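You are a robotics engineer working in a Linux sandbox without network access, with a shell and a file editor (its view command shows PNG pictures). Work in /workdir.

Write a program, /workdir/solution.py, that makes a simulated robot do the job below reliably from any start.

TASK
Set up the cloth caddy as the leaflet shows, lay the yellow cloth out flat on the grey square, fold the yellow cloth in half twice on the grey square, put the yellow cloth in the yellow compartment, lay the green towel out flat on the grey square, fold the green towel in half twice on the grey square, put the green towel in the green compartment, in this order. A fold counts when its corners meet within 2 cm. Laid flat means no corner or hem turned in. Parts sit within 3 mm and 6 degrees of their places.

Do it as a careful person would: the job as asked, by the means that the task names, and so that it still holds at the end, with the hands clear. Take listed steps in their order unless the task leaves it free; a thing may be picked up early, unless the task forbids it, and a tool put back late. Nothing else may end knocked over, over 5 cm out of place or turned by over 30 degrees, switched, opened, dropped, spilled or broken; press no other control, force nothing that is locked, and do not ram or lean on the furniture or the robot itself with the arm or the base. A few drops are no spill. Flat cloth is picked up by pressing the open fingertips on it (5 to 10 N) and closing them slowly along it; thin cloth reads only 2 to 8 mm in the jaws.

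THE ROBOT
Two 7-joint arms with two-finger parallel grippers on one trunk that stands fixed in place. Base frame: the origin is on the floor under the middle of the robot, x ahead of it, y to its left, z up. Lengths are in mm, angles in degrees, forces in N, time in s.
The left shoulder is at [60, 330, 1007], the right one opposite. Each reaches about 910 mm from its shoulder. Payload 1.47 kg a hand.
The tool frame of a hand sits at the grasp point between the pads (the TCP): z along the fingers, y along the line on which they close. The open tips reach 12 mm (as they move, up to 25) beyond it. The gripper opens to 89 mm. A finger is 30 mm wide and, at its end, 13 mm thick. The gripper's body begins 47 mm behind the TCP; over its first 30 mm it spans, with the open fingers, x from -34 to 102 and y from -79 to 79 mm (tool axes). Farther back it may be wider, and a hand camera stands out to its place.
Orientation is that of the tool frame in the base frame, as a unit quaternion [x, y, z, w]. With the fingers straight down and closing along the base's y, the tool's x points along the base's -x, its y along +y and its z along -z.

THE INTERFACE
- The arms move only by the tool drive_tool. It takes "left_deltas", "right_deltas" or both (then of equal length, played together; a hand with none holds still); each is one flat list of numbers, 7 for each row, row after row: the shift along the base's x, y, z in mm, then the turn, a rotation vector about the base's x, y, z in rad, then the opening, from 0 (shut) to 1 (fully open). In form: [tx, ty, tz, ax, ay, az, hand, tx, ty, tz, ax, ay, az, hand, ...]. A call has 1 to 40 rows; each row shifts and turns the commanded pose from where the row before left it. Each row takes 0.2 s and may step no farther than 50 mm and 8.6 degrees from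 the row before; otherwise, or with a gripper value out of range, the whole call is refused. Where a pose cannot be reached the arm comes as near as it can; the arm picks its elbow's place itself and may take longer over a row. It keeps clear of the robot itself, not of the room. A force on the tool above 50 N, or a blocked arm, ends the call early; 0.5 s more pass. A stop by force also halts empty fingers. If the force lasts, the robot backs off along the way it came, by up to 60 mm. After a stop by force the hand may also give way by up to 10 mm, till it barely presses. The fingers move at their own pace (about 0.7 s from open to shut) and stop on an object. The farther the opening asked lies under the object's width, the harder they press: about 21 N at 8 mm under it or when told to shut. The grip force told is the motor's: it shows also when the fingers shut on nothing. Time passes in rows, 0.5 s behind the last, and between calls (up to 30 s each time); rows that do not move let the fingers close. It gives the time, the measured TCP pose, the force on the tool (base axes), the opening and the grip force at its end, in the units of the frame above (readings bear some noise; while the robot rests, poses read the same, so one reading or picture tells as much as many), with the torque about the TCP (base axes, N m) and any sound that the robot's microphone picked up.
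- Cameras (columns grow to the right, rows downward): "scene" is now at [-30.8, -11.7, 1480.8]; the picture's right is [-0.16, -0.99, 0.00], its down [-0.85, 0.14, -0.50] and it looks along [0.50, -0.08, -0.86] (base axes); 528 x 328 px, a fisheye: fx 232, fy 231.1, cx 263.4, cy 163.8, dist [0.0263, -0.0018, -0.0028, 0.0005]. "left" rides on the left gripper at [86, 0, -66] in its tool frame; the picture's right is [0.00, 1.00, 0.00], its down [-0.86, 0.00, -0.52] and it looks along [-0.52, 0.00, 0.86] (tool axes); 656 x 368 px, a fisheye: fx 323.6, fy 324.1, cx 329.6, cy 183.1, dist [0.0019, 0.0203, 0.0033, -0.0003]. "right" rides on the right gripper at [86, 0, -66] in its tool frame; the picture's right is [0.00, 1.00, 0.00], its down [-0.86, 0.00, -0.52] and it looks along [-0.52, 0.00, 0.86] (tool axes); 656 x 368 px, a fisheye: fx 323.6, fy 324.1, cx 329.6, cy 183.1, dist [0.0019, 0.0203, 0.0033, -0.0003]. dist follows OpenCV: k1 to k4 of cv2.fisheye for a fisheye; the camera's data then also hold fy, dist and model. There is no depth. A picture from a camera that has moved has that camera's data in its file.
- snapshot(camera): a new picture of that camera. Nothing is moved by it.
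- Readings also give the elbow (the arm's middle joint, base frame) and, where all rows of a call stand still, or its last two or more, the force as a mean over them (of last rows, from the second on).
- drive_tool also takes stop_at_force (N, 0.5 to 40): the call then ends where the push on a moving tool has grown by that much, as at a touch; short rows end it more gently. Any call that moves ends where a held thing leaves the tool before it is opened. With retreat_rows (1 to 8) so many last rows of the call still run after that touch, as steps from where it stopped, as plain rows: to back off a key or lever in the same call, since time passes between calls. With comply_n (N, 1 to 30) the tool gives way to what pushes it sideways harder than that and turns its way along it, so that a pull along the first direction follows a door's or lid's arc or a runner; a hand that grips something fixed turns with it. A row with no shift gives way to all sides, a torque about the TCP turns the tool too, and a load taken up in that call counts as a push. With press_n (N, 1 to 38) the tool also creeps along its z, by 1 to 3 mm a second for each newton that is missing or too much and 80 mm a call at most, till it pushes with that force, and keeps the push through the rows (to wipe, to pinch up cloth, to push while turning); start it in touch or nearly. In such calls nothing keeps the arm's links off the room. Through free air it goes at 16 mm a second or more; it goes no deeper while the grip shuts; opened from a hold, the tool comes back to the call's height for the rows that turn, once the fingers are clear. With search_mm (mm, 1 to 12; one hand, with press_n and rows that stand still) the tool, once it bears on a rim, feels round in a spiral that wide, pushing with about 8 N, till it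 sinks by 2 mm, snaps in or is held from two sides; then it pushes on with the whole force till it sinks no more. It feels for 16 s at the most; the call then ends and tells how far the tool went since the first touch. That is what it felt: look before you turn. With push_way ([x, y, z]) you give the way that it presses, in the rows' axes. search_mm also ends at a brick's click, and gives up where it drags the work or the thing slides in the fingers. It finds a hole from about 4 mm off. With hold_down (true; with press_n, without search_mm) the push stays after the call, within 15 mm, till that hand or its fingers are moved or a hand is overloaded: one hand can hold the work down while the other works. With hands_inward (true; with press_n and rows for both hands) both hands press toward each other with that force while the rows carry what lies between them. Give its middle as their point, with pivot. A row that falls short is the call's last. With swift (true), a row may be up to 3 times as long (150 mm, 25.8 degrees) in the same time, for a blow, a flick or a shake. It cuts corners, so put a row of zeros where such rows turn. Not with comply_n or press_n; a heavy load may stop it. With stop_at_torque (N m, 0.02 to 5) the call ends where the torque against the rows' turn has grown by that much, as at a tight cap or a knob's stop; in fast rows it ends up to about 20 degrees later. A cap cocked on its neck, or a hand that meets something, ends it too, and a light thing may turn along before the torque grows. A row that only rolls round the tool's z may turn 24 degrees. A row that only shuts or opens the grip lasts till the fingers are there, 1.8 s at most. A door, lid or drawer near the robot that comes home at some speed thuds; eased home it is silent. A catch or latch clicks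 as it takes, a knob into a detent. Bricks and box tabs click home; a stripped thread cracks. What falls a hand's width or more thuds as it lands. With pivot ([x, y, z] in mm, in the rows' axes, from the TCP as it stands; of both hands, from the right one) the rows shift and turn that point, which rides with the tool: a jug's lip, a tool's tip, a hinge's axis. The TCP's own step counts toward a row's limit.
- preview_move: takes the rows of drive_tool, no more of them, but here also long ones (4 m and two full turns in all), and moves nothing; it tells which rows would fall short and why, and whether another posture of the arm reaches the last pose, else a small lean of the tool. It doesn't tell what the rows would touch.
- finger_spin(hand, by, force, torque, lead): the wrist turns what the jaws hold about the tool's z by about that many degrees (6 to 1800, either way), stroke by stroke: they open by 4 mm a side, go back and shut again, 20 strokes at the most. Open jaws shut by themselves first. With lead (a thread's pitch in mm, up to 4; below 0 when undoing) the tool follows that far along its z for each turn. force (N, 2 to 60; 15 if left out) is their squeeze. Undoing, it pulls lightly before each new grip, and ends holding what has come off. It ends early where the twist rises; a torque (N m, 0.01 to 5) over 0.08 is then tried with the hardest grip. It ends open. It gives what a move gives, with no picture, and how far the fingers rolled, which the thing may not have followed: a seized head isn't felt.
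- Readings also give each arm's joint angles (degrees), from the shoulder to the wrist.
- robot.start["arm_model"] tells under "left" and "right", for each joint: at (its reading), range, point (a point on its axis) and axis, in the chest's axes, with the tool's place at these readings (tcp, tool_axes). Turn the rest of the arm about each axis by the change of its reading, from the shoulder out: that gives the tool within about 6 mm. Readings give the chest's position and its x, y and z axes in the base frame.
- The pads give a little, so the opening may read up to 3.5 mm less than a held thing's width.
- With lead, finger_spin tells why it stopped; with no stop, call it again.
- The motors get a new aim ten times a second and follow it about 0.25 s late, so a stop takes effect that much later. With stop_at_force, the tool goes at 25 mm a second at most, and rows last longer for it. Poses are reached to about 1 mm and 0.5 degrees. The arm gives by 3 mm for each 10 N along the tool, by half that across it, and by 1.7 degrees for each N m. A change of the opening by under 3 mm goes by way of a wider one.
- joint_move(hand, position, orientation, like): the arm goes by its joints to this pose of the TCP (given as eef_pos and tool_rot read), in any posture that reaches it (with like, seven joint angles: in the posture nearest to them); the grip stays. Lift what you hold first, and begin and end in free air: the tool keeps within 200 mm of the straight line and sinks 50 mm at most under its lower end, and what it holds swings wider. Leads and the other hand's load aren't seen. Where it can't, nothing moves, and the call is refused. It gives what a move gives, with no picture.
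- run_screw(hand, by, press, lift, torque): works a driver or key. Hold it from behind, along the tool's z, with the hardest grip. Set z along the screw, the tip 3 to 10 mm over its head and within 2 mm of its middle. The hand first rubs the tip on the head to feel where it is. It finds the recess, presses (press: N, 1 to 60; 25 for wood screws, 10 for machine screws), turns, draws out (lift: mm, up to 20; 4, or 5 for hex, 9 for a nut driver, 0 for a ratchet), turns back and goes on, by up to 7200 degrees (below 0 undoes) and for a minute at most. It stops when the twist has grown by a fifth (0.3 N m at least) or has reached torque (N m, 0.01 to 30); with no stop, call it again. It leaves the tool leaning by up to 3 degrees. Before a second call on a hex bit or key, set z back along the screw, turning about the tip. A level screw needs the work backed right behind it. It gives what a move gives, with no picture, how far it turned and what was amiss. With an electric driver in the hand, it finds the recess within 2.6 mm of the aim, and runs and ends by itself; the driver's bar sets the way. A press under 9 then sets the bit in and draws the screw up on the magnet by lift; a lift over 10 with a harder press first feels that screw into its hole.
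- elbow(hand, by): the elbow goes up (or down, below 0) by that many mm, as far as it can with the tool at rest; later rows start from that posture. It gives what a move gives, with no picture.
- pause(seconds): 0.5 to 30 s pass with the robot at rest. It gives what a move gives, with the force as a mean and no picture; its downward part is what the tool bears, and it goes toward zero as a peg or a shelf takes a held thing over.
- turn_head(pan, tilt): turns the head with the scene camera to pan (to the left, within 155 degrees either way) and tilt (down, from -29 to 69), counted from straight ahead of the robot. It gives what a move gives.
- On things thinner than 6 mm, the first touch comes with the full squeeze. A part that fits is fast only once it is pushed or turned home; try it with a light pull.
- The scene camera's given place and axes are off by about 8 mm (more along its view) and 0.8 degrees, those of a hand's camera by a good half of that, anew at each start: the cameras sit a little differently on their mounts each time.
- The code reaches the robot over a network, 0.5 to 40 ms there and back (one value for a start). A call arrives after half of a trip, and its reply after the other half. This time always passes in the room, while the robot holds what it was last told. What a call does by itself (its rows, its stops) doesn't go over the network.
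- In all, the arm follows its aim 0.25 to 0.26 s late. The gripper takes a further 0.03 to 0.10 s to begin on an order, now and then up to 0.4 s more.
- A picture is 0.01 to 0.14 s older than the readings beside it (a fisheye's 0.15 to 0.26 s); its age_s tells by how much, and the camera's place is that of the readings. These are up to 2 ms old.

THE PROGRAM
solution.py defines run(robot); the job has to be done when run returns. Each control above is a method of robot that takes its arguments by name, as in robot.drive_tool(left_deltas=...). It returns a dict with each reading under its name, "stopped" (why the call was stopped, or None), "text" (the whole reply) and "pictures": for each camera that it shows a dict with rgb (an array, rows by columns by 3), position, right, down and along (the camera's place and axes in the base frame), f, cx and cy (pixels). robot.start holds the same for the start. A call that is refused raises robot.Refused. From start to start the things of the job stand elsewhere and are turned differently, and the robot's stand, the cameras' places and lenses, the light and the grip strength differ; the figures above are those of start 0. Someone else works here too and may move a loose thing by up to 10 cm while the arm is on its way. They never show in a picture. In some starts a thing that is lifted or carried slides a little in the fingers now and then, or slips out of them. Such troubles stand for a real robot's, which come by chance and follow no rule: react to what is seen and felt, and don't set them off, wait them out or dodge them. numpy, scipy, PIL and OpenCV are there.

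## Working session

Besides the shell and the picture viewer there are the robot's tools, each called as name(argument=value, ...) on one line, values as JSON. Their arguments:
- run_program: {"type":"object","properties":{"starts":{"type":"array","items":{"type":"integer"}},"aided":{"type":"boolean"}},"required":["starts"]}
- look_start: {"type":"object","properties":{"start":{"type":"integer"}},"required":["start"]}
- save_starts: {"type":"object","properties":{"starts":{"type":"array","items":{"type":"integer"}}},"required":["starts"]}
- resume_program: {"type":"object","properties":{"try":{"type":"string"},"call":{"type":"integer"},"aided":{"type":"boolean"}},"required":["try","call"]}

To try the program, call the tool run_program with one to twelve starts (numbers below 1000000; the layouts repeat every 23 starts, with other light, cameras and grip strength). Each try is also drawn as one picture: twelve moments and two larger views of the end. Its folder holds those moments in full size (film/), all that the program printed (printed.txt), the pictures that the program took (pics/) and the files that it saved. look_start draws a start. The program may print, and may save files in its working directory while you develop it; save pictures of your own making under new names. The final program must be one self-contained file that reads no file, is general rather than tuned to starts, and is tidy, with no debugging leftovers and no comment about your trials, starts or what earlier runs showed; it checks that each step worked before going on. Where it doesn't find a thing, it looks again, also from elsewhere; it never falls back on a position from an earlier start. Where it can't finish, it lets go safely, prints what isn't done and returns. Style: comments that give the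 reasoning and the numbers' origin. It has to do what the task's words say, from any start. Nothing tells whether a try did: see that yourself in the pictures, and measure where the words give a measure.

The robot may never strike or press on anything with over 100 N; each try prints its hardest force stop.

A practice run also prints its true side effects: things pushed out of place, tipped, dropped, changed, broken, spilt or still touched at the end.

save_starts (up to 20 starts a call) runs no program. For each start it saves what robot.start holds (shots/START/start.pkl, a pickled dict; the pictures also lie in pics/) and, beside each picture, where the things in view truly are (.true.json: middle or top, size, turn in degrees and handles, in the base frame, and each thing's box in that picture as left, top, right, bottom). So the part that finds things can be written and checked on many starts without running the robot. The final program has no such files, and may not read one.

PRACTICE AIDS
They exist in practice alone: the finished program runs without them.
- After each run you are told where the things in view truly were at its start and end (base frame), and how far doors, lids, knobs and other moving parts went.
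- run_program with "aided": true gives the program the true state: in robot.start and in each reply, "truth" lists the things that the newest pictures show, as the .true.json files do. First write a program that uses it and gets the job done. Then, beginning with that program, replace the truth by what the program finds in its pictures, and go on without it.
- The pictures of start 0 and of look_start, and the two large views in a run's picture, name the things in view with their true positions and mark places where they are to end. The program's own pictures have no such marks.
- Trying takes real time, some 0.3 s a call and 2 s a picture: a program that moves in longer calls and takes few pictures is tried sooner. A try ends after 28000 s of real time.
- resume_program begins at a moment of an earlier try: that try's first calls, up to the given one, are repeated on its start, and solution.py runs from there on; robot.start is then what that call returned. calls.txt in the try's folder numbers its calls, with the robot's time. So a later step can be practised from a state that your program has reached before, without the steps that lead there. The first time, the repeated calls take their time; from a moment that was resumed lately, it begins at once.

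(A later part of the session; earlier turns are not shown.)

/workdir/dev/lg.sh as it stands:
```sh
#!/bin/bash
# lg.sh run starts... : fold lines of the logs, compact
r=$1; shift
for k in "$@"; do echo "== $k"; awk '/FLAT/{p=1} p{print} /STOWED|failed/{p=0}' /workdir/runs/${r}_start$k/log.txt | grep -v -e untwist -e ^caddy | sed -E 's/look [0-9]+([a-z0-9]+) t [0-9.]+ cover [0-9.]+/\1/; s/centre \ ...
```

```bash
cd /workdir; cat src/p3_caddy.py; cat src/m_caddy.py
```

```text
# ---------------------------------------------------------------- the caddy and its parts

# Sizes measured in calibrated pictures. The caddy's own x runs from its yellow to its green end.
END = {'yellow': -1, 'green': 1}
FLOOR, WALL = 4, 45
INNER = 89                                  # from a compartment's middle to its walls
PATCH_AT, PATCH_HALF = 93.3, (79, 78)       # the compartments' coloured floors
SOCKET_AT, SOCKET_TOP = (70, -107), 32      # the sockets are on the outside of one long wall
DIVIDER_LONG, DIVIDER_HIGH = 178, 50
REST_FLOOR = 5                              # the divider stands this high in its slotted rest
HEAD_RADIUS, HEAD_LONG, STEM_RADIUS, PEG_LONG = 11, 26, 5, 42


class Caddy:
    def __init__(self, centre, turn):
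        self.centre, self.turn = centre, turn

    def point(self, x, y):
        return self.centre + x * heading(self.turn) + y * heading(self.turn + 90)

    def compartment(self, colour):
        return self.point(END[colour] * PATCH_AT, 0)

    def socket(self, colour):
        return self.point(END[colour] * SOCKET_AT[0], SOCKET_AT[1])

    def covers(self, xy, margin=0):
        """Whether xy lies within the outer walls, which measure 376 by 188."""
        d = xy - self.centre
        return (np.abs(d @ heading(self.turn)) < 188 + margin) & (np.abs(d @ heading(self.turn + 90)) < 94 + margin)


def spot_caddy(view, near, reach):
    """A yellow and a green patch side by side, at the distance of the caddy's floors."""
    grid = Grid(near, reach, 2.5)
    found = [[grid.middle(blob) for blob in grid.blobs(view.plan(view.colourness(colour), grid, FLOOR) > 0.5, 9000, 36000)]
             for colour in END]
    pairs = [(abs(norm(green - yellow) - 2 * PATCH_AT), yellow, green) for yellow in found[0] for green in found[1]]
    for off, yellow, green in sorted(pairs, key=lambda pair: pair[0]):
        # Between the floors runs a light strip; between two heaps of cloth there is dark table.
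        strip = view.sample(view.whiteness(), np.linspace(yellow, green, 60)[None], FLOOR)
        if off < 30 and strip.max() > 0.45 * np.percentile(view.whiteness(), 90):
            return Caddy((yellow + green) / 2, bearing(green - yellow))
    return None


def fit_caddy(view, caddy):
    """Places the caddy by the eight edges of its coloured floors."""
    x = np.r_[caddy.centre, caddy.turn]
    for reach in (14, 4):
        edges = []
        for colour in END:
            for side in (0, 90, 180, 270):
                out, half = heading(x[2] + side), PATCH_HALF[side // 90 % 2]
                starts = Caddy(x[:2], x[2]).compartment(colour) + out * half
                starts = starts + np.linspace(-68, 68, 18)[:, None] * heading(x[2] + side + 90)
                edges.append((colour, side, half, view.onto(view.edge(view.chroma(colour), starts, FLOOR, out, reach), FLOOR)))
        # The fourth unknown, a scale, takes up what the camera's height is off by.
        fit = least_squares(lambda x: np.concatenate([
            (x[:2] + (points - x[:2]) * x[3] - Caddy(x[:2], x[2]).compartment(colour)) @ heading(x[2] + side) - half
            for colour, side, half, points in edges]), np.r_[x, 1], loss='cauchy', f_scale=reach / 8)
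        x = fit.x[:3]
    log('caddy', np.round(fit.x, 3).tolist(), np.median(np.abs(fit.fun)), len(fit.fun))  #D
    return Caddy(x[:2], x[2]) if len(fit.fun) > 40 and np.median(np.abs(fit.fun)) < 1 else None


def find_caddy(arms, known=None):
    """Measures the caddy from above its middle, where its walls hide none of its floor."""
    def guesses():
        yield known
        for scene in scene_views(arms):
            yield spot_caddy(scene, vec(620, 0), (330, 800))

    for caddy in guesses():
        for _ in range(3 if caddy else 0):
            view = arms.look(R, caddy.centre, 300, easy_yaw(R, caddy.centre, caddy.turn + 270))
            caddy = spot_caddy(view, caddy.centre, 330)
            caddy = caddy and fit_caddy(view, caddy)
            if caddy is None:
                break
            if norm(caddy.centre - view.eye[:2]) < 30:
                return caddy
    raise Failed('the caddy was not found')


def search_views(arms, caddy):
    """Pictures of the table round the caddy, first of the side on which its parts are laid out."""
    for x, y, yaw in ((0, -230, 90), (80, -230, 180), (-110, -230, 180), (0, -60, 90), (-40, -400, 120), (0, 200, 200)):
        p = caddy.centre + (x, y)
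        yield arms.look(R, p, 340, easy_yaw(R, p, yaw))


def spot_divider(view, caddy):
    """The middle and bearing of the divider's top edge, and the width of what shows of it."""
    top = REST_FLOOR + DIVIDER_HIGH
    grid = Grid(view.eye, (view.eye[2] - top) * 0.9, 0.5)
    white = view.plan(view.whiteness(), grid, top)
    table = np.percentile(white[white > 0], 25)
    # An edge lies halfway between the table and the brightest spot near it.
    mask = (white > 1.8 * table) & (white > (table + ndi.maximum_filter(white, 13)) / 2)
    for blob in grid.blobs(mask, 400, 9000):
        middle, length, width, angle = oblong(grid.points[blob])
        if abs(length - DIVIDER_LONG) < 12 and width < 45 and not caddy.covers(middle, 15):
            log('divider', middle, length, width, angle)  #D
            return middle, angle, width
    return None


def find_divider(arms, caddy):
    """Looks from where only the top edge shows, in the attitude in which the hand will grip."""
    for view in search_views(arms, caddy):
        found = spot_divider(view, caddy)
        for _ in range(4):
            if found is None:
                break
            middle, yaw = found[0], easy_yaw(R, found[0], found[1], 180)
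            found = spot_divider(arms.look(R, middle, 250, yaw), caddy)
            if found and found[2] < 7 and norm(found[0] - middle) < 6:
                return found[0], easy_yaw(R, found[0], found[1], 180)
    raise Failed('the divider was not found standing in its rest')


def divider_seated(arms, caddy):
    """Pushes the divider home near both ends and checks the height of its top there."""
    heights = [arms.feel(R, at(caddy.point(0, y), FLOOR + DIVIDER_HIGH), attitude(180 + caddy.turn), 10) for y in (50, -50)]
    return np.abs(np.subtract(heights, FLOOR + DIVIDER_HIGH)).max() < 3


def holding_divider(p, bottom, yaw):
    """The hand's pose on the divider. The ends of the fingers go 26 below its top, 8 above the rest."""
    return tips_at(at(p, bottom + DIVIDER_HIGH - 26), attitude(yaw, CAMERA_LEAN, yaw + 180))


def insert_divider(arms, caddy):
    """Slips the held divider into its slots, one end first. True if it went down to the floor.

    It has 1 mm of play at each end, no more than the arm's steps. So one lower corner dips into its
    slot well clear of the wall and then slides up to the wall; that leaves all the play to the other.
    """
    yaw = easy_yaw(R, caddy.centre, caddy.turn + 270)
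    axis = at(heading(caddy.turn), 0)

    def pose(x, y, z, tilt, turn=0):
        corner = at(caddy.point(x, y - DIVIDER_LONG / 2), z)
        return swung(swung(holding_divider(caddy.point(x, y), z, yaw), corner, axis, tilt), corner, UP, turn)

    for x in (0, 1.5, -1.5, 3, -3):
        if not arms.settle(R, *pose(x, 4, WALL + 14, 7)):
            return False
        entered = arms.move(R, *pose(x, 4, WALL - 7, 7), step=1.5, stop_at_force=3)
        log('  dip', x, entered, arms.place(R) - pose(x, 4, WALL, 7)[0], arms.last['right_ft_force'], arms.last['right_wrist_torque'])  #D
        if entered:
            break
    else:
        return False
    for turn in (0, 0.6, -0.6, 1.2, -1.2):
        arms.move(R, *pose(x, -2, WALL - 7, 7, turn), step=2)
        entered = arms.path([{R: pose(x, -2, WALL - 7, 0, turn)}, {R: pose(x, -2, WALL - 14, 0, turn)}], step=1.5, stop_at_force=3)
        log('  level', turn, entered, arms.place(R) - pose(x, -2, WALL, 0)[0], arms.a[R], arms.last['right_ft_force'], arms.last['right_wrist_torque'])  #D
        if entered:
            arms.move(R, *pose(x, -1, FLOOR - 2, 0, turn), step=3, stop_at_force=6)
            log('  down', arms.place(R) - pose(x, -1, FLOOR, 0)[0], arms.last['right_ft_force'], arms.last['right_wrist_torque'])  #D
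            return True
    return False


def set_divider(arms, caddy):
    for _ in range(3):
        middle, yaw = find_divider(arms, caddy)
        # The fingers keep the lean of the look, so the camera's errors are the same as over the caddy.
        arms.settle(R, *holding_divider(middle, REST_FLOOR + 40, yaw), 30)
        if arms.move(R, *holding_divider(middle, REST_FLOOR, yaw), stop_at_force=5):
            arms.grip([R], 0)
        log('  grip', arms.opening(R), arms.last['right_ft_force'], arms.last['right_wrist_torque'], arms.place(R) - arms.p[R])  #D
        arms.path([{R: (arms.p[R] + 16 * UP,)}], step=6)
        arms.rise([R], 85)
        if not arms.holds(R):
            continue
        for _ in range(3):
            caddy = find_caddy(arms, caddy)
            if insert_divider(arms, caddy) or not arms.holds(R):
                break
            arms.rise([R], 60)
        arms.grip([R], 24)
        arms.rise([R], 60)
        caddy = find_caddy(arms, caddy)
        if divider_seated(arms, caddy):
            return caddy
    raise Failed('the divider is not in its slots')


def peg_outlines(view, colour):
    """The outlines (pixels) of all patches of that colour that are about as large as a peg."""
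    chroma = view.chroma(colour)
    labels, _ = ndi.label(view.colourness(colour) > 0.5)
    for k, box in enumerate(ndi.find_objects(labels), 1):
        corner = np.array([box[1].start, box[0].start]) - 4
        end = np.array([box[1].stop, box[0].stop]) + 4
        if corner.min() < 0 or end[0] > labels.shape[1] or end[1] > labels.shape[0] or not 16 < (end - corner).max() < 170:
            continue
        # Enlarged four times and cut halfway up each edge, for a fraction of a pixel.
        part = np.s_[corner[1]:end[1], corner[0]:end[0]]
        near = ndi.binary_dilation(labels[part] == k, iterations=2)
        large = cv2.resize(chroma[part] * near, None, fx=4, fy=4, interpolation=cv2.INTER_CUBIC)
        mask = (large > ndi.maximum_filter(large, 17) / 2) & (large > large.max() / 5)
        line = max(cv2.findContours(mask.astype(np.uint8), cv2.RETR_EXTERNAL, cv2.CHAIN_APPROX_NONE)[0], key=len)
        yield (line[::max(1, len(line) // 50), 0] + 0.5) / 4 - 0.5 + corner


def fit_peg(view, pixels, pose, start):
    """Fits pose(x) = (middle of the head's top, axis toward the stem) so that the outline's rays graze the peg."""
    rays = view.ray(pixels)

    def misses(x):
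        top, axis = pose(x)
        depths = (rays @ (top + PEG_LONG / 2 * axis - view.eye))[:, None] + np.arange(-26, 26.1, 0.5)
        q = view.eye + depths[..., None] * rays[:, None] - top
        along = q @ axis
        across = norm(q - along[..., None] * axis)
        gaps = []
        for thick, long in ((HEAD_RADIUS, HEAD_LONG), (STEM_RADIUS, PEG_LONG)):
            u, w = across - thick, np.maximum(-along, along - long)
            gaps.append(np.minimum(np.maximum(u, w), 0) + np.hypot(np.maximum(u, 0), np.maximum(w, 0)))
        return np.min(gaps, (0, 2))

    fit = least_squares(misses, start, loss='soft_l1', f_scale=0.5, diff_step=None, max_nfev=25)
    return (np.abs(fit.fun).mean(), *pose(fit.x))


def spot_peg(view, colour, caddy):
    """The peg as (top, axis), standing or lying, whichever explains an outline best."""
    fits = []
    for pixels in peg_outlines(view, colour):
        p = view.onto(pixels.mean(0), 20)
        area = cv2.contourArea(view.onto(pixels, 20).astype(np.float32))
        if not 200 < area < 1700 or norm(p - view.eye[:2]) > 1.1 * view.eye[2]:
            continue
        tops = [PEG_LONG] + [SOCKET_TOP + HEAD_LONG] * bool(norm(p - caddy.socket(colour)) < 35)
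        fits += [fit_peg(view, pixels, lambda x: (at(x, z), -UP), view.onto(pixels.mean(0), z - 13)) for z in tops]
        z = HEAD_RADIUS + FLOOR * caddy.covers(p)
        p, _, _, angle = oblong(view.onto(pixels, z))
        fits += [fit_peg(view, pixels, lambda x: (at(x, z), at(heading(x[2]), 0)), np.r_[p - 20 * heading(way), way])
                 for way in angle + np.arange(0, 360, 90)]
    if not fits:
        return None
    miss, top, axis = min(fits, key=lambda fit: fit[0])
    log('peg', colour, miss, top, axis, np.round([f[0] for f in fits], 2).tolist())  #D
    return (top, axis) if miss < 1.2 else None


def upright(axis):
    return axis[2] < -0.5


def find_peg(arms, colour, caddy, known=None):
    """Looks at the peg from close above until a picture confirms the one before."""
    def guesses():
        yield known
        for view in search_views(arms, caddy):
            yield spot_peg(view, colour, caddy)

    for peg in guesses():
        for _ in range(3 if peg else 0):
            middle = peg[0] + HEAD_LONG / 2 * peg[1]
            peg = spot_peg(arms.look(R, middle, 210, easy_yaw(R, middle, 180 + azimuth(R, middle))), colour, caddy)
            if peg is None:
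                break
            if norm(peg[0][:2] + HEAD_LONG / 2 * peg[1][:2] - middle[:2]) < 15:
                return peg
    raise Failed(f'the {colour} peg was not found')


def grip_peg(arms, p, a):
    """Comes down with the ends of the fingers to p, grips and lifts. True if the head is in the jaws."""
    arms.path([{R: (*tips_at(at(p, 90), a), 38)}])
    arms.settle(R, *tips_at(p + 32 * UP, a))
    if arms.move(R, *tips_at(p, a), stop_at_force=4):
        arms.grip([R], 0)
    log('  grip', arms.opening(R), arms.last['right_ft_force'], arms.place(R) - arms.p[R])  #D
    if not abs(arms.opening(R) - 2 * HEAD_RADIUS) < 5:
        arms.grip([R], 38)
    arms.rise([R], 85, step=30, wait=1)
    return arms.holds(R)


def set_down(arms, p, a):
    """Lowers the held peg till it touches, with the ends of the fingers at about p, and lets go."""
    if arms.path([{R: tips_at(at(p, p[2] + 70), a)}]) and arms.settle(R, *tips_at(p + 12 * UP, a)):
        arms.move(R, *tips_at(p - 2 * UP, a), step=1, stop_at_force=2.5)
    log('  set down', arms.place(R) - tips_at(p, a)[0], arms.opening(R), arms.last['right_ft_force'])  #D
    arms.grip([R], 40)
    arms.rise([R], 70, step=25)


def free_ground(square):
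    """A place on the square, which is still empty, where the right hand can lean either way."""
    return square - (110, 100)


def lay_peg_on_square(arms, top, axis, square):
    """Takes a lying peg to free ground, stem pointing away, where the hand has room to lean far over."""
    p = top + 17 * axis     # between the head's middle and the peg's, to stay clear of things at either end
    yaw = easy_yaw(R, p, bearing(axis), 180)
    a = attitude(yaw, lean_to_reach(R, p, yaw + 180), yaw + 180)
    low = 2 + 15 * np.sin(np.radians(norm(a[1:])))     # a finger's lower corner, 15 from its middle, stays 2 high
    if not grip_peg(arms, at(p, top[2] - HEAD_RADIUS + low), a):
        return None
    # Of the two ways round, one would wind the wrist to its stop; a peg turned 50 degrees off serves too.
    goal = square
    way = min((azimuth(R, goal) + off for off in (0, 50, -50)),
              key=lambda way: max(abs(wrap(yaw + way - bearing(axis) - 180 - azimuth(R, goal))), 131))
    yaw = easy_yaw(R, goal, yaw + way - bearing(axis))
    set_down(arms, at(goal, low), attitude(yaw, norm(a[1:]), yaw + 180))
    return at(goal - 17 * heading(way), HEAD_RADIUS), at(heading(way), 0)


def stand_peg_up(arms, top, axis, square):
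    """The quarter turn is split: 58 degrees at the grip, and 32 after it, when the camera is the low side."""
    yaw = easy_yaw(R, top, bearing(axis) + 180)
    if not grip_peg(arms, at(top + 14 * axis, 15), attitude(yaw, 58, yaw + 180)):
        return None
    goal = free_ground(square)
    yaw = 180 + azimuth(R, goal)
    set_down(arms, at(goal - 4 * heading(yaw), PEG_LONG - 14), attitude(yaw, 32, yaw))
    return at(goal, PEG_LONG), -UP


def insert_peg(arms, caddy, colour, holding):
    """Lowers the held peg's stem into its socket. True if it went in."""
    # The fingers close along the wall, and lean toward it if they lean at all.
    socket = caddy.socket(colour)
    yaw = easy_yaw(R, socket, caddy.turn + 270)

    def stem_at(depth):
        return tips_at(*holding(at(socket, SOCKET_TOP - depth + PEG_LONG), yaw))

    def depth():
        return stem_at(0)[0][2] - arms.place(R)[2]

    above = arms.move(R, *stem_at(-45), wait=1) and arms.move(R, *stem_at(-12), stop_at_force=4)
    if not (above and arms.settle(R, *stem_at(-12)) and arms.holds(R)):
        return False
    # The hole has 0.5 of play and no chamfer, so mostly the stem meets the rim and has to feel for it.
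    arms.move(R, *stem_at(11), step=1.5, stop_at_force=3)
    touched = depth()
    log('  plumb', arms.place(R) - stem_at(0)[0], arms.last['right_ft_force'])  #D
    if touched < 7:
        arms.press(R, 6, search_mm=4)
        log('  searched', arms.place(R) - stem_at(0)[0], arms.last['right_ft_force'], arms.opening(R))  #D
        return depth() > touched + 7
    arms.move(R, *stem_at(PEG_LONG - HEAD_LONG), step=1.5, stop_at_force=4)
    return True


def carry_peg_to_socket(arms, top, caddy, colour, square):
    """Returns the caddy as last measured and where the peg should now be, if that is known."""
    lean = lean_to_reach(R, top, azimuth(R, top))

    def holding(top, yaw):
        # Nearly the whole head lies between the pads, or it would swivel there. They sit 5 off its
        # middle, which keeps their edges off the caddy's wall.
        return top - 21 * UP + 5 * at(heading(yaw), 0), attitude(yaw, lean, yaw + 180)

    if not grip_peg(arms, *holding(top, 180 + azimuth(R, top))):
        return caddy, None
    for _ in range(2):
        inserted = insert_peg(arms, caddy, colour, holding)
        if inserted:
            arms.grip([R], 34)
        arms.rise([R], 70, step=20)
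        caddy = find_caddy(arms, caddy)     # it is light, and a touch may have shifted it
        if inserted or not arms.holds(R):
            return caddy, (at(caddy.socket(colour), SOCKET_TOP + HEAD_LONG), -UP)
    # The peg may have turned in the fingers: put down, it can be gripped afresh.
    top = at(free_ground(square), PEG_LONG)
    set_down(arms, *holding(top, 180 + azimuth(R, top)))
    return caddy, (top, -UP)


def set_peg(arms, colour, caddy, square):
    peg = None
    for _ in range(10):
        top, axis = find_peg(arms, colour, caddy, peg)
        if upright(axis):
            seat = at(caddy.socket(colour), SOCKET_TOP + HEAD_LONG)
            if norm(top[:2] - seat[:2]) < 5:
                top[2] = arms.feel(R, seat, attitude(180 + caddy.turn), 10)
                if abs(top[2] - seat[2]) < 2.5:
                    return caddy
            caddy, peg = carry_peg_to_socket(arms, top, caddy, colour, square)
        elif np.abs(top[:2] - square).max() < SQUARE - 60 and abs(wrap(bearing(axis) - azimuth(R, top))) < 70:
            peg = stand_peg_up(arms, top, axis, square)
        else:
            peg = lay_peg_on_square(arms, top, axis, square)
    raise Failed(f'the {colour} peg is not in its socket')


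def run(robot):
    arms = Arms(robot)
    try:
        square = survey(arms); log('square', square, 't', arms.last['time'])
        caddy = find_caddy(arms)
        caddy = set_divider(arms, caddy); log('DIVIDER done', arms.last['time'])
        for colour in END:
            caddy = set_peg(arms, colour, caddy, square); log('PEG done', colour, arms.last['time'])
    except Failed as e:
        log('FAILED', e); print('FAILED', e)
    arms.look(R, caddy.point(0, -110), 300, 90)
    log([(n, t.get('centre'), t.get('tilt'), t.get('yaw'), t.get('foot_top_z')) for n, t in arms.truth.items() if 'peg' in n or n in ('divider', 'cloth caddy')])
```

```bash
cd /workdir; ls runs | tail -15; dev/lg.sh 026 0 1 2 3 4 5 6 7 8 9 10 11 | cut -c1-900; cat dev/t12.py; cat dev/m4.py
```

```text
026_start5
026_start6
026_start7
026_start8
026_start9
999_start0
999_start10
999_start11
999_start2
999_start3
999_start4
999_start5
999_start6
999_start7
999_start8
== 0
 yellow 155.4 fold1 fill 1.03 neat [-0.1, -3.3] 0.98 VARIANT {'skew': 4} True pinch 78 [4.3, 4.1] fold2 fill 1.1 neat [12.1, -3.4] 0.93 STOWED False 
 yellow 375.3 fold1 fill 1.05 neat [-2.5, -2.3] 0.98 VARIANT {'skew': 7} True pinch 78 [3.8, 7.8] fold2 fill 1.08 neat [5.8, -1.4] 0.91 STOWED False 
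== 1
 yellow 291.6 fold1 fill 1.03 neat [-0.7, -3.8] 0.97 VARIANT {'skew': 7} True pinch 78 [6.7, 6.0] fold2 fill 1.05 neat [-1.4, -3.2] 0.98 STOWED True 
 yellow 649.2 fold1 fill 1.04 neat [-1.7, -3.8] 0.98 VARIANT {'skew': 4, 'stroke': True} True pinch 78 [4.1, 4.3] fold2 fill 1.07 neat [0.7, -2.1] 0.97 STOWED True 
== 2
 yellow 443.7 fold1 fill 1.04 neat [0.9, -2.9] 0.98 VARIANT {'skew': 4, 'stroke': True} True pinch 78 [3.0, 4.5] fold2 fill 1.17 neat [17.4, 3.4] 0.87 STOWED False 
== 3
 yellow 140.0 fold1 fill 1.04 neat [1.1, -3.0] 0.98 VARIANT {'skew': 7, 'jaw': 84} True pinch 84 [3.9, 6.8] fold2 fill 1.09 neat [8.0, -3.1] 0.91 STOWED False 
== 4
== 5
 yellow 227.5 fold1 fill 1.04 neat [-3.0, -3.5] 0.99 VARIANT {'skew': 7} True pinch 78 [4.2, 4.2] fold2 fill 1.06 neat [-4.1, -5.1] 0.99 STOWED True 
 yellow 548.9 fold1 fill 1.04 neat [0.7, -2.9] 0.97 VARIANT {'skew': 4, 'stroke': True} True pinch 78 [4.9, 3.9] fold2 fill 1.08 neat [8.0, -1.6] 0.95 STOWED False 
== 6
 yellow 205.9 fold1 fill 1.05 neat [-1.1, -2.5] 0.97 VARIANT {'skew': 4, 'stroke': True} True pinch 78 [4.6, 4.0] fold2 fill 1.07 neat [3.4, 1.9] 0.96 STOWED True 
 yellow 546.8 fold1 fill 1.07 neat [-0.1, -3.2] 0.98 VARIANT {'skew': 7, 'jaw': 84} True pinch 84 [12.9, 4.8] fold2 fill 1.1 neat [9.0, -1.7] 0.94 STOWED False 
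== 7
 yellow 279.4 fold1 fill 1.09 neat [0.3, -3.0] 0.97 VARIANT {'skew': 7, 'jaw': 84} True pinch 84 [5.3, 4.2] fold2 fill 1.07 neat [-2.9, -3.5] 0.97 STOWED True 
== 8
 yellow 180.2 fold1 fill 1.07 neat [-1.2, -4.6] 0.98 VARIANT {'skew': 4} True pinch 78 [4.0, 4.2] fold2 fill 1.17 neat [12.9, 2.6] 0.87 STOWED False 
 yellow 551.8 fold1 fill 1.04 neat [-3.9, -5.2] 0.99 VARIANT {'skew': 7} True pinch 78 [3.9, 4.0] fold2 fill 1.21 neat [27.4, -4.0] 0.86 STOWED False 
== 9
 yellow 279.2 fold1 fill 1.04 neat [-1.5, -2.4] 0.98 VARIANT {'skew': 7} True pinch 78 [5.0, 4.4] fold2 fill 1.04 neat [-2.3, -3.5] 0.97 STOWED True 
 yellow 606.6 fold1 fill 1.1 neat [-0.9, -4.0] 0.97 VARIANT {'skew': 4, 'stroke': True} True pinch 78 [3.9, 7.1] fold2 fill 1.09 neat [4.9, -4.6] 0.9 STOWED False 
== 10
 yellow 258.4 fold1 fill 1.04 neat [-0.0, -3.1] 0.98 VARIANT {'skew': 4, 'stroke': True} True pinch 78 [4.1, 3.9] fold2 fill 1.1 neat [8.9, -2.8] 0.94 STOWED False 
== 11
 yellow 341.7 fold1 fill 1.04 neat [-1.8, -3.7] 0.97 VARIANT {'skew': 7, 'jaw': 84} True pinch 84 [5.4, 4.4] fold2 fill 1.13 neat [3.8, 1.5] 0.9 STOWED True 
 yellow 764.9 fold1 fill 1.04 neat [1.6, -4.3] 0.97 VARIANT {'skew': 4} True pinch 78 [8.4, 7.9] fold2 fill 1.09 neat [-3.1, -9.2] 0.98 STOWED True 
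import sys,glob,pickle,cv2,re,numpy as np,os
sys.path.insert(0,'/workdir'); os.chdir('/tmp')
from solution import *
# t12.py colour pattern run:starts ... : packs in plan, contrast raised, 10 mm ticks
col=sys.argv[1]; pat=sys.argv[2]; ims=[]
for a in sys.argv[3:]:
    run,ks=a.split(':')
    for k in ks.split(','):
        d0=f'/workdir/runs/{run}_start{k}'
        for f1 in sorted(glob.glob(d0+f'/top*{pat}.png')):
            n=int(re.findall(r'top(\d+)',f1)[0])
            s=pickle.load(open(glob.glob(f'{d0}/snap_{n:03d}_*')[0],'rb')); v=View(s['pic'],s['level'],s['mount'])
            for c in (['yellow','green'] if col=='both' else [col]):
                z=THICK[c]*3; g=Grid(v.eye[:2]+(25,0),130,2); m=v.plan(v.colourness(c),g,z)>0.5
                b=g.blobs(m,9000)
                if not b: continue
                g=Grid(g.middle(b[0]),100,0.625); im=v.plan(v.rgb,g,z).astype(np.float32); m=v.plan(v.colourness(c),g,z)>0.5
                grey=im[...,1]; med=np.median(grey[m]); e=np.clip(150+(grey/med-1)*420,0,255)
                out=np.where(m[...,None],e[...,None]*(vec(0.35,0.95,1) if c=='yellow' else vec(0.6,1,0.5)),235).astype(np.uint8)
                for t in range(0,321,32): out[t:t+1,:6]=0; out[:6,t:t+1]=0
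                cv2.putText(out,f'{run}:{k}:{n}',(10,312),0,0.55,(0,0,255),1); ims.append(out)
while len(ims)%6: ims.append(ims[0]*0)
cv2.imwrite('/workdir/dev/t.png',np.vstack([np.hstack(ims[i:i+6]) for i in range(0,len(ims),6)]))
import sys, cv2, numpy as np, glob, re
# m4.py run size pattern starts... : top*.png and peek*.png in order, one row per start
run, S, pat = sys.argv[1], int(sys.argv[2]), sys.argv[3]; rows=[]
for k in sys.argv[4:]:
    ims=[]
    fs=glob.glob(f'/workdir/runs/{run}_start{k}/top*.png')+glob.glob(f'/workdir/runs/{run}_start{k}/peek*.png')
    for f in sorted(fs,key=lambda f:int(re.findall(r'(\d\d\d)',f.split('/')[-1])[0])):
        nm=f.split('/')[-1][:-4]
        if not re.search(pat,nm): continue
        im=cv2.imread(f)
        if nm.startswith('top'):
            c=im.shape[0]//2; h=125 if re.search('fold2|moved',nm) else 215; im=im[c-h:c+h,c-h:c+h]
        elif 'stowed' in nm: im=im[:,144:512]
        else: im=im[20:330,175:485]
        im=cv2.resize(im,(S,S),interpolation=cv2.INTER_AREA); cv2.putText(im,k+':'+nm,(4,14),0,0.5,(0,0,255),1); ims.append(im)
    n=int(1950//S)
    for i in range(0,len(ims),n): rows.append(np.hstack(ims[i:i+n]))
W=max(r.shape[1] for r in rows)
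cv2.imwrite('/workdir/dev/m.png',np.vstack([np.pad(r,((0,0),(0,W-r.shape[1]),(0,0))) for r in rows]))
```

```bash
cd /workdir; python3 dev/t12.py yellow fold2 026:0,1,2,3,5,6,7,8,9,10,11; cp dev/t.png dev/t2.png; python3 dev/m4.py 026 160 'top|knot' 0 3 4 7 10 11
```

```text
(no output)
```

View /workdir/dev/t2.png

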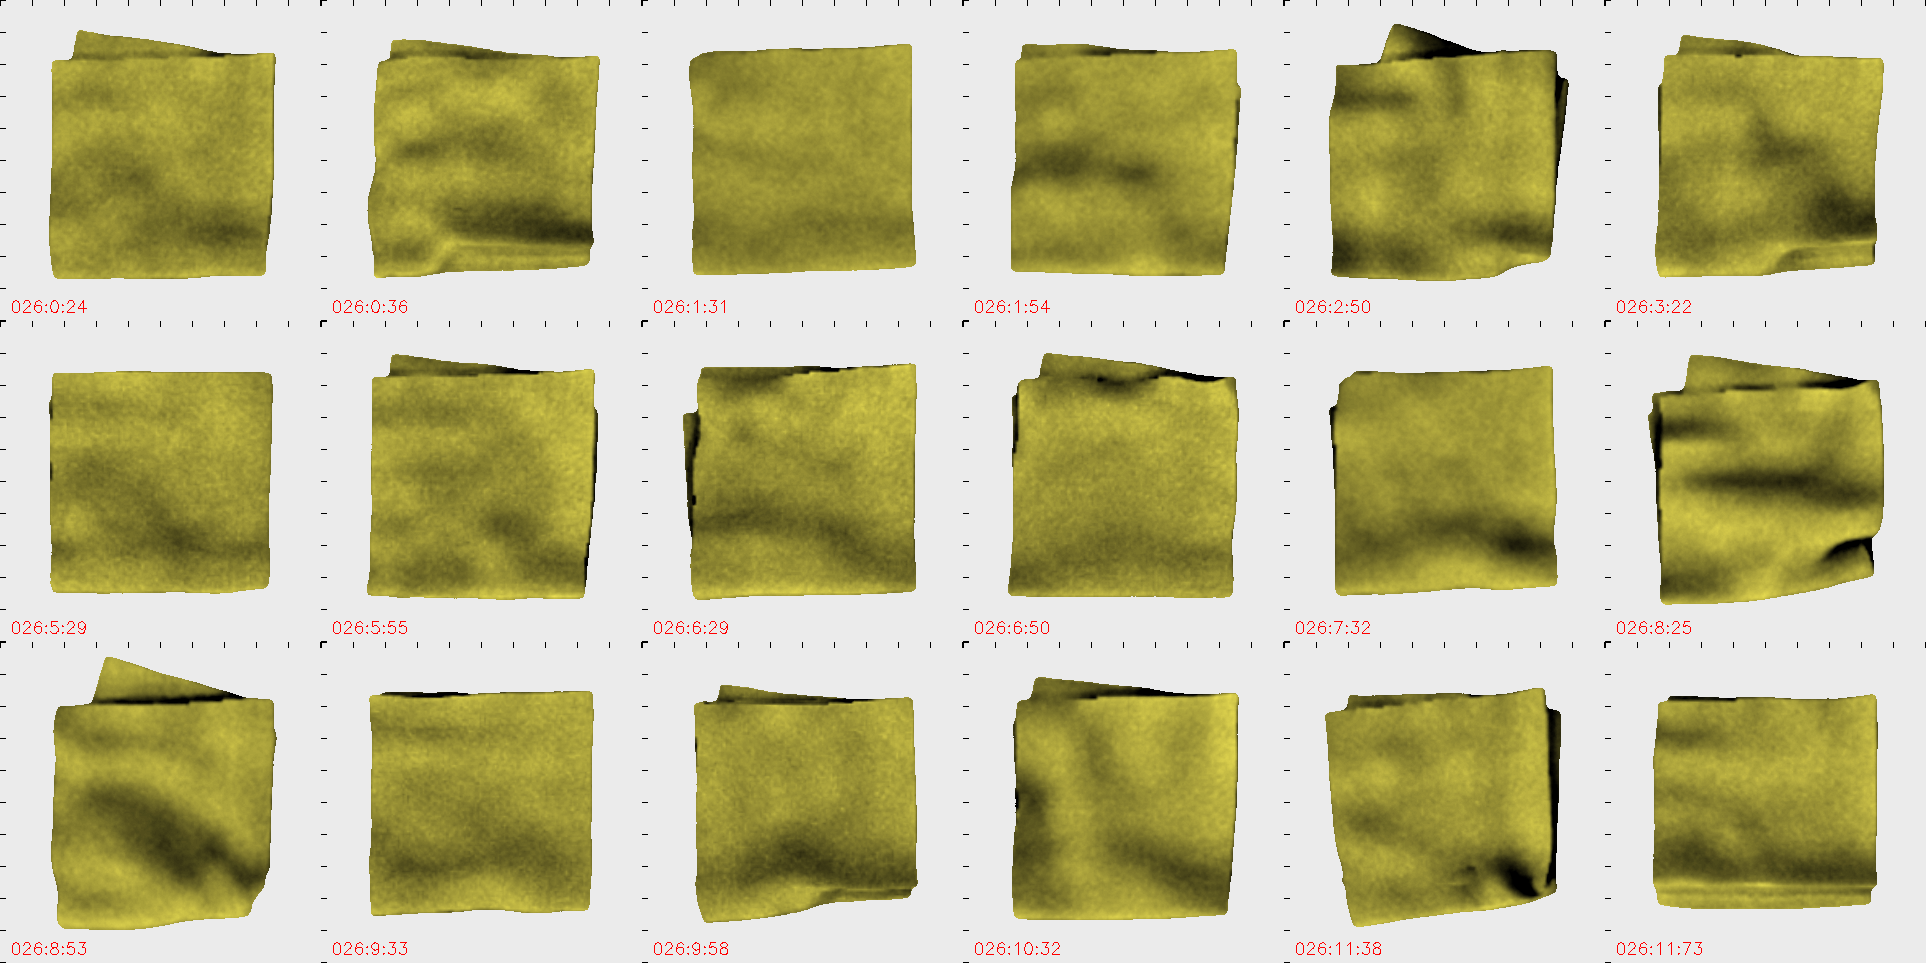

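View /workdir/dev/m.png

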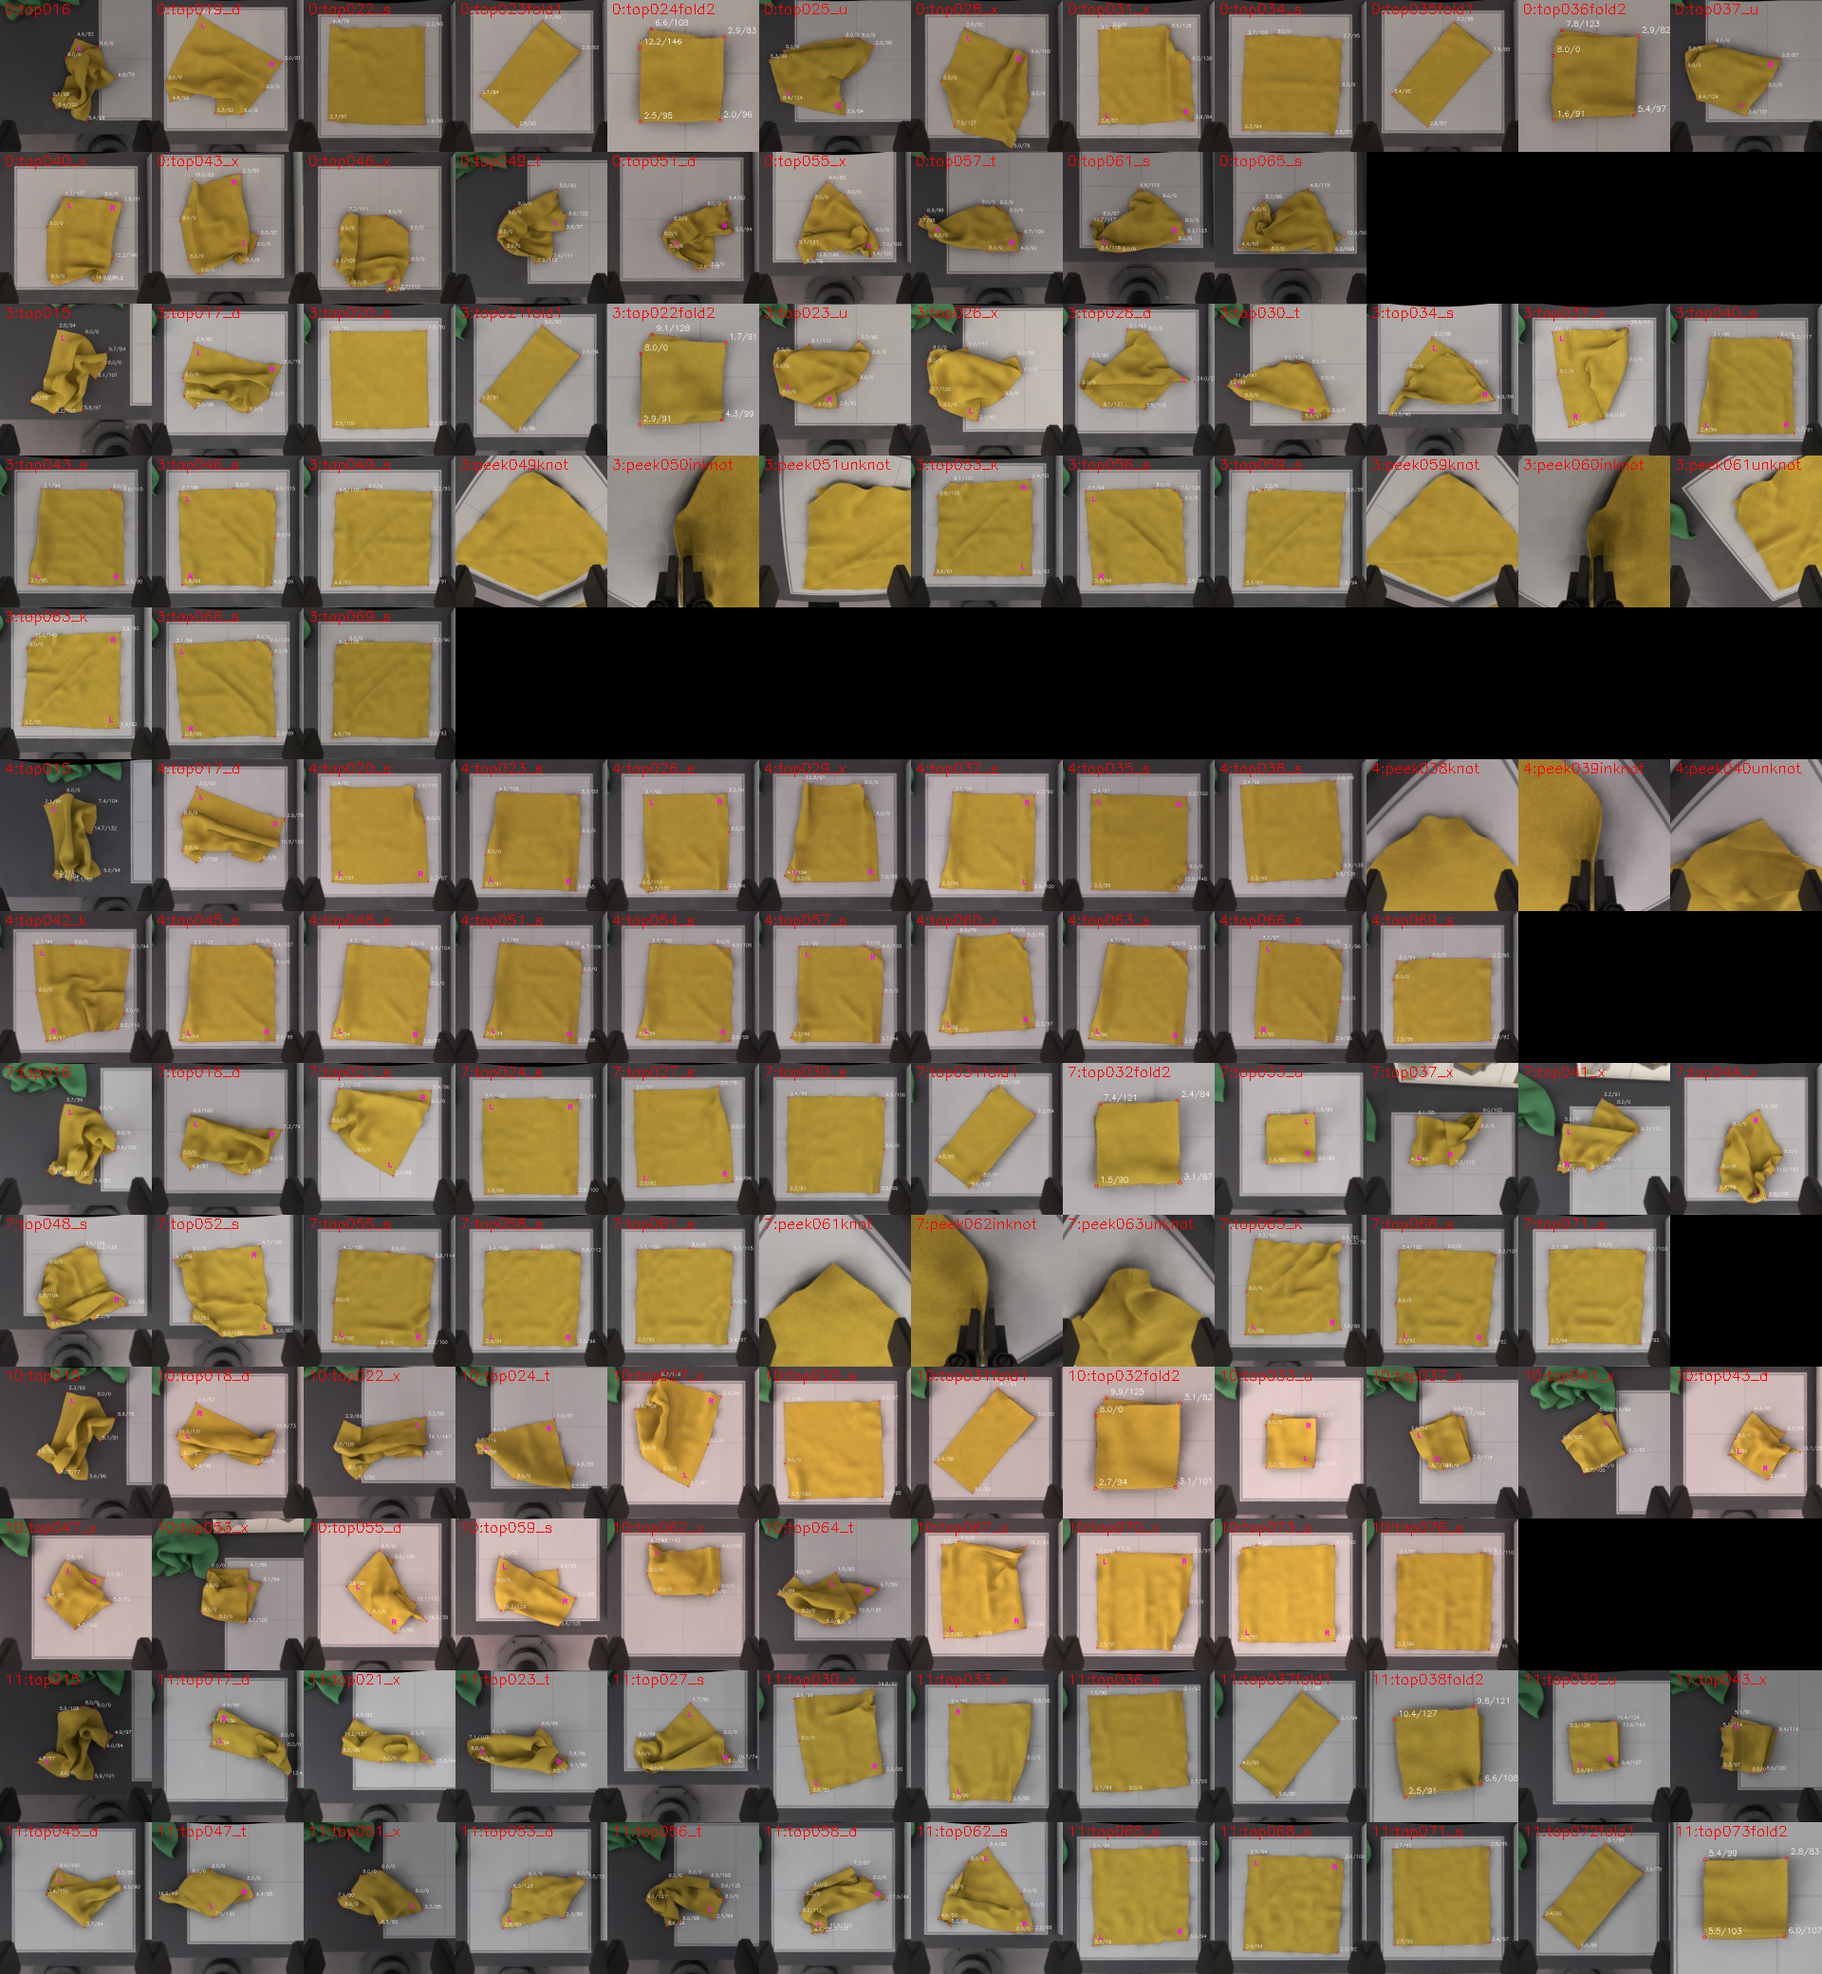

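```bash
cd /workdir; ls -la --time-style=+%H:%M dev/e*.py dev/cl*.py; grep -n "^def \|^    def " dev/e*.py dev/cl*.py | cut -c1-140 | head -120; ls runs | sed 's/_start.*//' | sort | uniq -c | tr '\n' ' '; ls runs/026_start1 | head -20
```

```text
-rw-r--r-- 1 agent agent  6403 11:03 dev/cl.py
-rw-r--r-- 1 agent agent 15107 11:29 dev/cl2.py
-rw-r--r-- 1 agent agent 16360 11:55 dev/cl3.py
-rw-r--r-- 1 agent agent 15548 12:26 dev/cl4.py
-rw-r--r-- 1 agent agent 19914 12:46 dev/cl5.py
-rw-r--r-- 1 agent agent   897 10:34 dev/e1.py
-rw-r--r-- 1 agent agent   496 12:26 dev/e10.py
-rw-r--r-- 1 agent agent  1794 12:46 dev/e11.py
-rw-r--r-- 1 agent agent  1128 10:39 dev/e2.py
-rw-r--r-- 1 agent agent  2284 10:45 dev/e3.py
-rw-r--r-- 1 agent agent   953 10:52 dev/e4.py
-rw-r--r-- 1 agent agent  2683 10:54 dev/e5.py
-rw-r--r-- 1 agent agent   439 11:03 dev/e6.py
-rw-r--r-- 1 agent agent  2569 11:15 dev/e7.py
-rw-r--r-- 1 agent agent  1292 11:54 dev/e8.py
-rw-r--r-- 1 agent agent  1154 11:49 dev/e9.py
dev/e1.py:2:def run(robot):
dev/e10.py:2:def run(robot):
dev/e11.py:2:def run(robot):
dev/e2.py:2:def truth(rep, name):
dev/e2.py:5:def pinch(b, h, g0, n=10, f=7):
dev/e2.py:9:def run(robot):
dev/e3.py:2:def pinch(b, h, n=10, f=7):
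dev/e3.py:6:def run(robot):
dev/e4.py:2:def run(robot):
dev/e5.py:2:def azim(h, p): return bearing(np.asarray(p)[:2] - A(60, 330 * SIDE[h]))
dev/e5.py:3:def pick_yaw(h, p, yaw):
dev/e5.py:6:def tip_pose(p, a, z): return A(p[0], p[1], z) - rot(a).apply(A(0, 0, 25))
dev/e5.py:7:def pinch(b, h, p, a, w, f=7, n=8):
dev/e5.py:14:def run(robot):
dev/e6.py:2:def run(robot):
dev/e7.py:2:def quad(o):
dev/e7.py:6:def across(o, p, d):
dev/e7.py:10:def run(robot):
dev/e7.py:22:    def both(x, z, w, lean=0): return {h: (A(x, sq[1] + SIDE[h] * w / 2, TABLE + z), att(270 if h == L else 90, lean, 180)) for
dev/e8.py:2:def run(robot):
dev/e9.py:2:def run(robot):
dev/e9.py:4:    def preview(tg):
dev/cl.py:3:def azim(h, p): return bearing(np.asarray(p)[:2] - A(60, 330 * SIDE[h]))
dev/cl.py:4:def radius(h, p): return float(np.linalg.norm(np.asarray(p)[:2] - A(60, 330 * SIDE[h])))
dev/cl.py:5:def wrap(a): return (a + 180) % 360 - 180
dev/cl.py:6:def in_range(h, p, yaw):
dev/cl.py:9:def yaw_ok(h, p, yaw, lim=160): return abs(wrap(yaw - 180 - azim(h, p))) < lim
dev/cl.py:10:def tip_pose(p, a, z): return A(p[0], p[1], z) - rot(a).apply(A(0, 0, 25))
dev/cl.py:11:def reach_lean(h, p, yaw):
dev/cl.py:15:def pinch(b, spots, w, f=7):
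dev/cl.py:27:def holds(b, h): return b.last[h + '_opening'] > 1.0
dev/cl.py:28:def corner_spot(h, q, col):
dev/cl.py:32:    def __init__(s, b, sq):
dev/cl.py:34:    def look(s, h, col, c, height=400, tag=''):
dev/cl.py:44:    def release(s, hands, away=None):
dev/cl.py:48:    def trail(s, h, yaw):
dev/cl.py:56:    def spread(s, col, way, width):
dev/cl.py:77:    def flatten(s, col, c):
dev/cl2.py:3:def azim(h, p): return bearing(np.asarray(p)[:2] - A(60, 330 * SIDE[h]))
dev/cl2.py:4:def radius(h, p): return float(np.linalg.norm(np.asarray(p)[:2] - A(60, 330 * SIDE[h])))
dev/cl2.py:5:def wrap(a): return (a + 180) % 360 - 180
dev/cl2.py:6:def in_range(h, p, yaw):
dev/cl2.py:9:def tip_pose(p, a, z): return A(p[0], p[1], z) - rot(a).apply(A(0, 0, 25))
dev/cl2.py:10:def reach_lean(h, p, yaw):
dev/cl2.py:15:def holds(b, h): return b.last[h + '_opening'] > 0.8
dev/cl2.py:16:def quad(o):
dev/cl2.py:20:def across(o, p, d):
dev/cl2.py:23:def run_of(o, i, sgn, most=310):
dev/cl2.py:31:def seams(rgb, mask):
dev/cl2.py:36:def apart(p):
dev/cl2.py:43:    def __init__(s, b, sq, col):
dev/cl2.py:45:    def look(s, h, c, height=400, tag=''):
dev/cl2.py:61:    def mark(s, spots):
dev/cl2.py:66:    def pose(s, h, q, turn=0):
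dev/cl2.py:75:    def refine(s, h, q):
dev/cl2.py:81:    def pinch(s, spots, turn=0, f=7, jaw=None):
dev/cl2.py:100:    def release(s, hands, shift=(0, 0)):
dev/cl2.py:104:    def trail(s, h, yaw):
dev/cl2.py:112:    def pairs(s, st):
dev/cl2.py:136:    def spread(s, sp, centre):
dev/cl2.py:166:    def put_down(s):
dev/cl2.py:171:    def flat(s, st):
dev/cl2.py:174:    def flatten(s, c, limit):
dev/cl2.py:193:    def fold1_mid(s, st):
dev/cl2.py:209:    def fold1_end(s, st):
dev/cl2.py:222:    def fold2_mid(s, st):
dev/cl2.py:233:    def fold2_end(s, st):
dev/cl3.py:3:def azim(h, p): return bearing(np.asarray(p)[:2] - A(60, 330 * SIDE[h]))
dev/cl3.py:4:def radius(h, p): return float(np.linalg.norm(np.asarray(p)[:2] - A(60, 330 * SIDE[h])))
dev/cl3.py:5:def wrap(a): return (a + 180) % 360 - 180
dev/cl3.py:6:def in_range(h, p, yaw):
dev/cl3.py:9:def tip_pose(p, a, z): return A(p[0], p[1], z) - rot(a).apply(A(0, 0, 25))
dev/cl3.py:10:def reach_lean(h, p, yaw):
dev/cl3.py:15:def holds(b, h): return b.last[h + '_opening'] > 0.8
dev/cl3.py:16:def quad(o):
dev/cl3.py:20:def across(o, p, d):
dev/cl3.py:23:def seams(rgb, mask):
dev/cl3.py:28:def apart(p):
dev/cl3.py:35:    def __init__(s, b, sq, col):
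dev/cl3.py:37:    def look(s, h, c, height=400, tag=''):
dev/cl3.py:60:    def mark(s, spots):
dev/cl3.py:65:    def pose(s, h, q, turn=0):
dev/cl3.py:76:    def hover(s, h, q, turn=0):
dev/cl3.py:79:    def refine(s, h, q):
dev/cl3.py:88:    def take(s, h, q, turn=0, f=7):
dev/cl3.py:106:    def release(s, hands, shift=(0, 0)):
dev/cl3.py:110:    def trail(s, h, yaw):
dev/cl3.py:118:    def pairs(s, st):
dev/cl3.py:132:    def spread(s, sp):
dev/cl3.py:171:    def put_down(s):
dev/cl3.py:177:    def flat(s, st):
dev/cl3.py:181:    def flatten(s, c, limit):
dev/cl3.py:201:    def lay(s, at, half, hands):
dev/cl3.py:209:    def fold1(s, st):
dev/cl3.py:224:    def fold2(s, st):
dev/cl3.py:247:    def stow(s, st, box):
dev/cl4.py:3:def azim(h, p): return bearing(np.asarray(p)[:2] - A(60, 330 * SIDE[h]))
dev/cl4.py:4:def radius(h, p): return float(np.linalg.norm(np.asarray(p)[:2] - A(60, 330 * SIDE[h])))
dev/cl4.py:5:def wrap(a): return (a + 180) % 360 - 180
dev/cl4.py:6:def in_range(h, p, yaw):
dev/cl4.py:9:def tip_pose(p, a, z): return A(p[0], p[1], z) - rot(a).apply(A(0, 0, 25))
dev/cl4.py:10:def reach_lean(h, p, yaw):
dev/cl4.py:15:def holds(b, h): return b.last[h + '_opening'] > 0.8
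dev/cl4.py:16:def quad(o):
dev/cl4.py:20:def across(o, p, d):
dev/cl4.py:23:def seams(rgb, mask):
dev/cl4.py:28:def apart(p):
dev/cl4.py:34:def dir2(a): return heading(a)[:2]
dev/cl4.py:36:    def __init__(s, b, sq, col):
dev/cl4.py:38:    def look(s, h, c, height=400, tag=''):
dev/cl4.py:61:    def mark(s, spots):
dev/cl4.py:66:    def pose(s, h, q):
dev/cl4.py:80:    def hover(s, h, q):
dev/cl4.py:83:    def refine(s, h, q, within):
dev/cl4.py:92:    def take(s, h, q, f=7, within=45):
dev/cl4.py:110:    def release(s, hands):
dev/cl4.py:114:    def unpinch(s, shift, f=4):
dev/cl4.py:121:    def trail(s, h, yaw):
dev/cl4.py:129:    def pairs(s, st):
dev/cl4.py:145:    def spread(s, sp, heap):
      1 003       1 004       4 005       8 006       8 007       8 008       8 009       8 010       1 011      12 012       1 013      12 014      12 015      12 016      12 017       1 018       6 019       6 020       2 021      12 022      12 023      12 024      12 025      12 026      10 999 calls.txt
film
film.png
log.txt
pics
printed.txt
snap_001_scene.pkl
snap_002_left.pkl
snap_003_right.pkl
snap_004_right.pkl
snap_005_right.pkl
snap_006_right.pkl
snap_007_right.pkl
snap_008_left.pkl
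snap_009_left.pkl
snap_010_left.pkl
snap_011_left.pkl
snap_012_scene.pkl
snap_013_right.pkl
snap_014_scene.pkl
```

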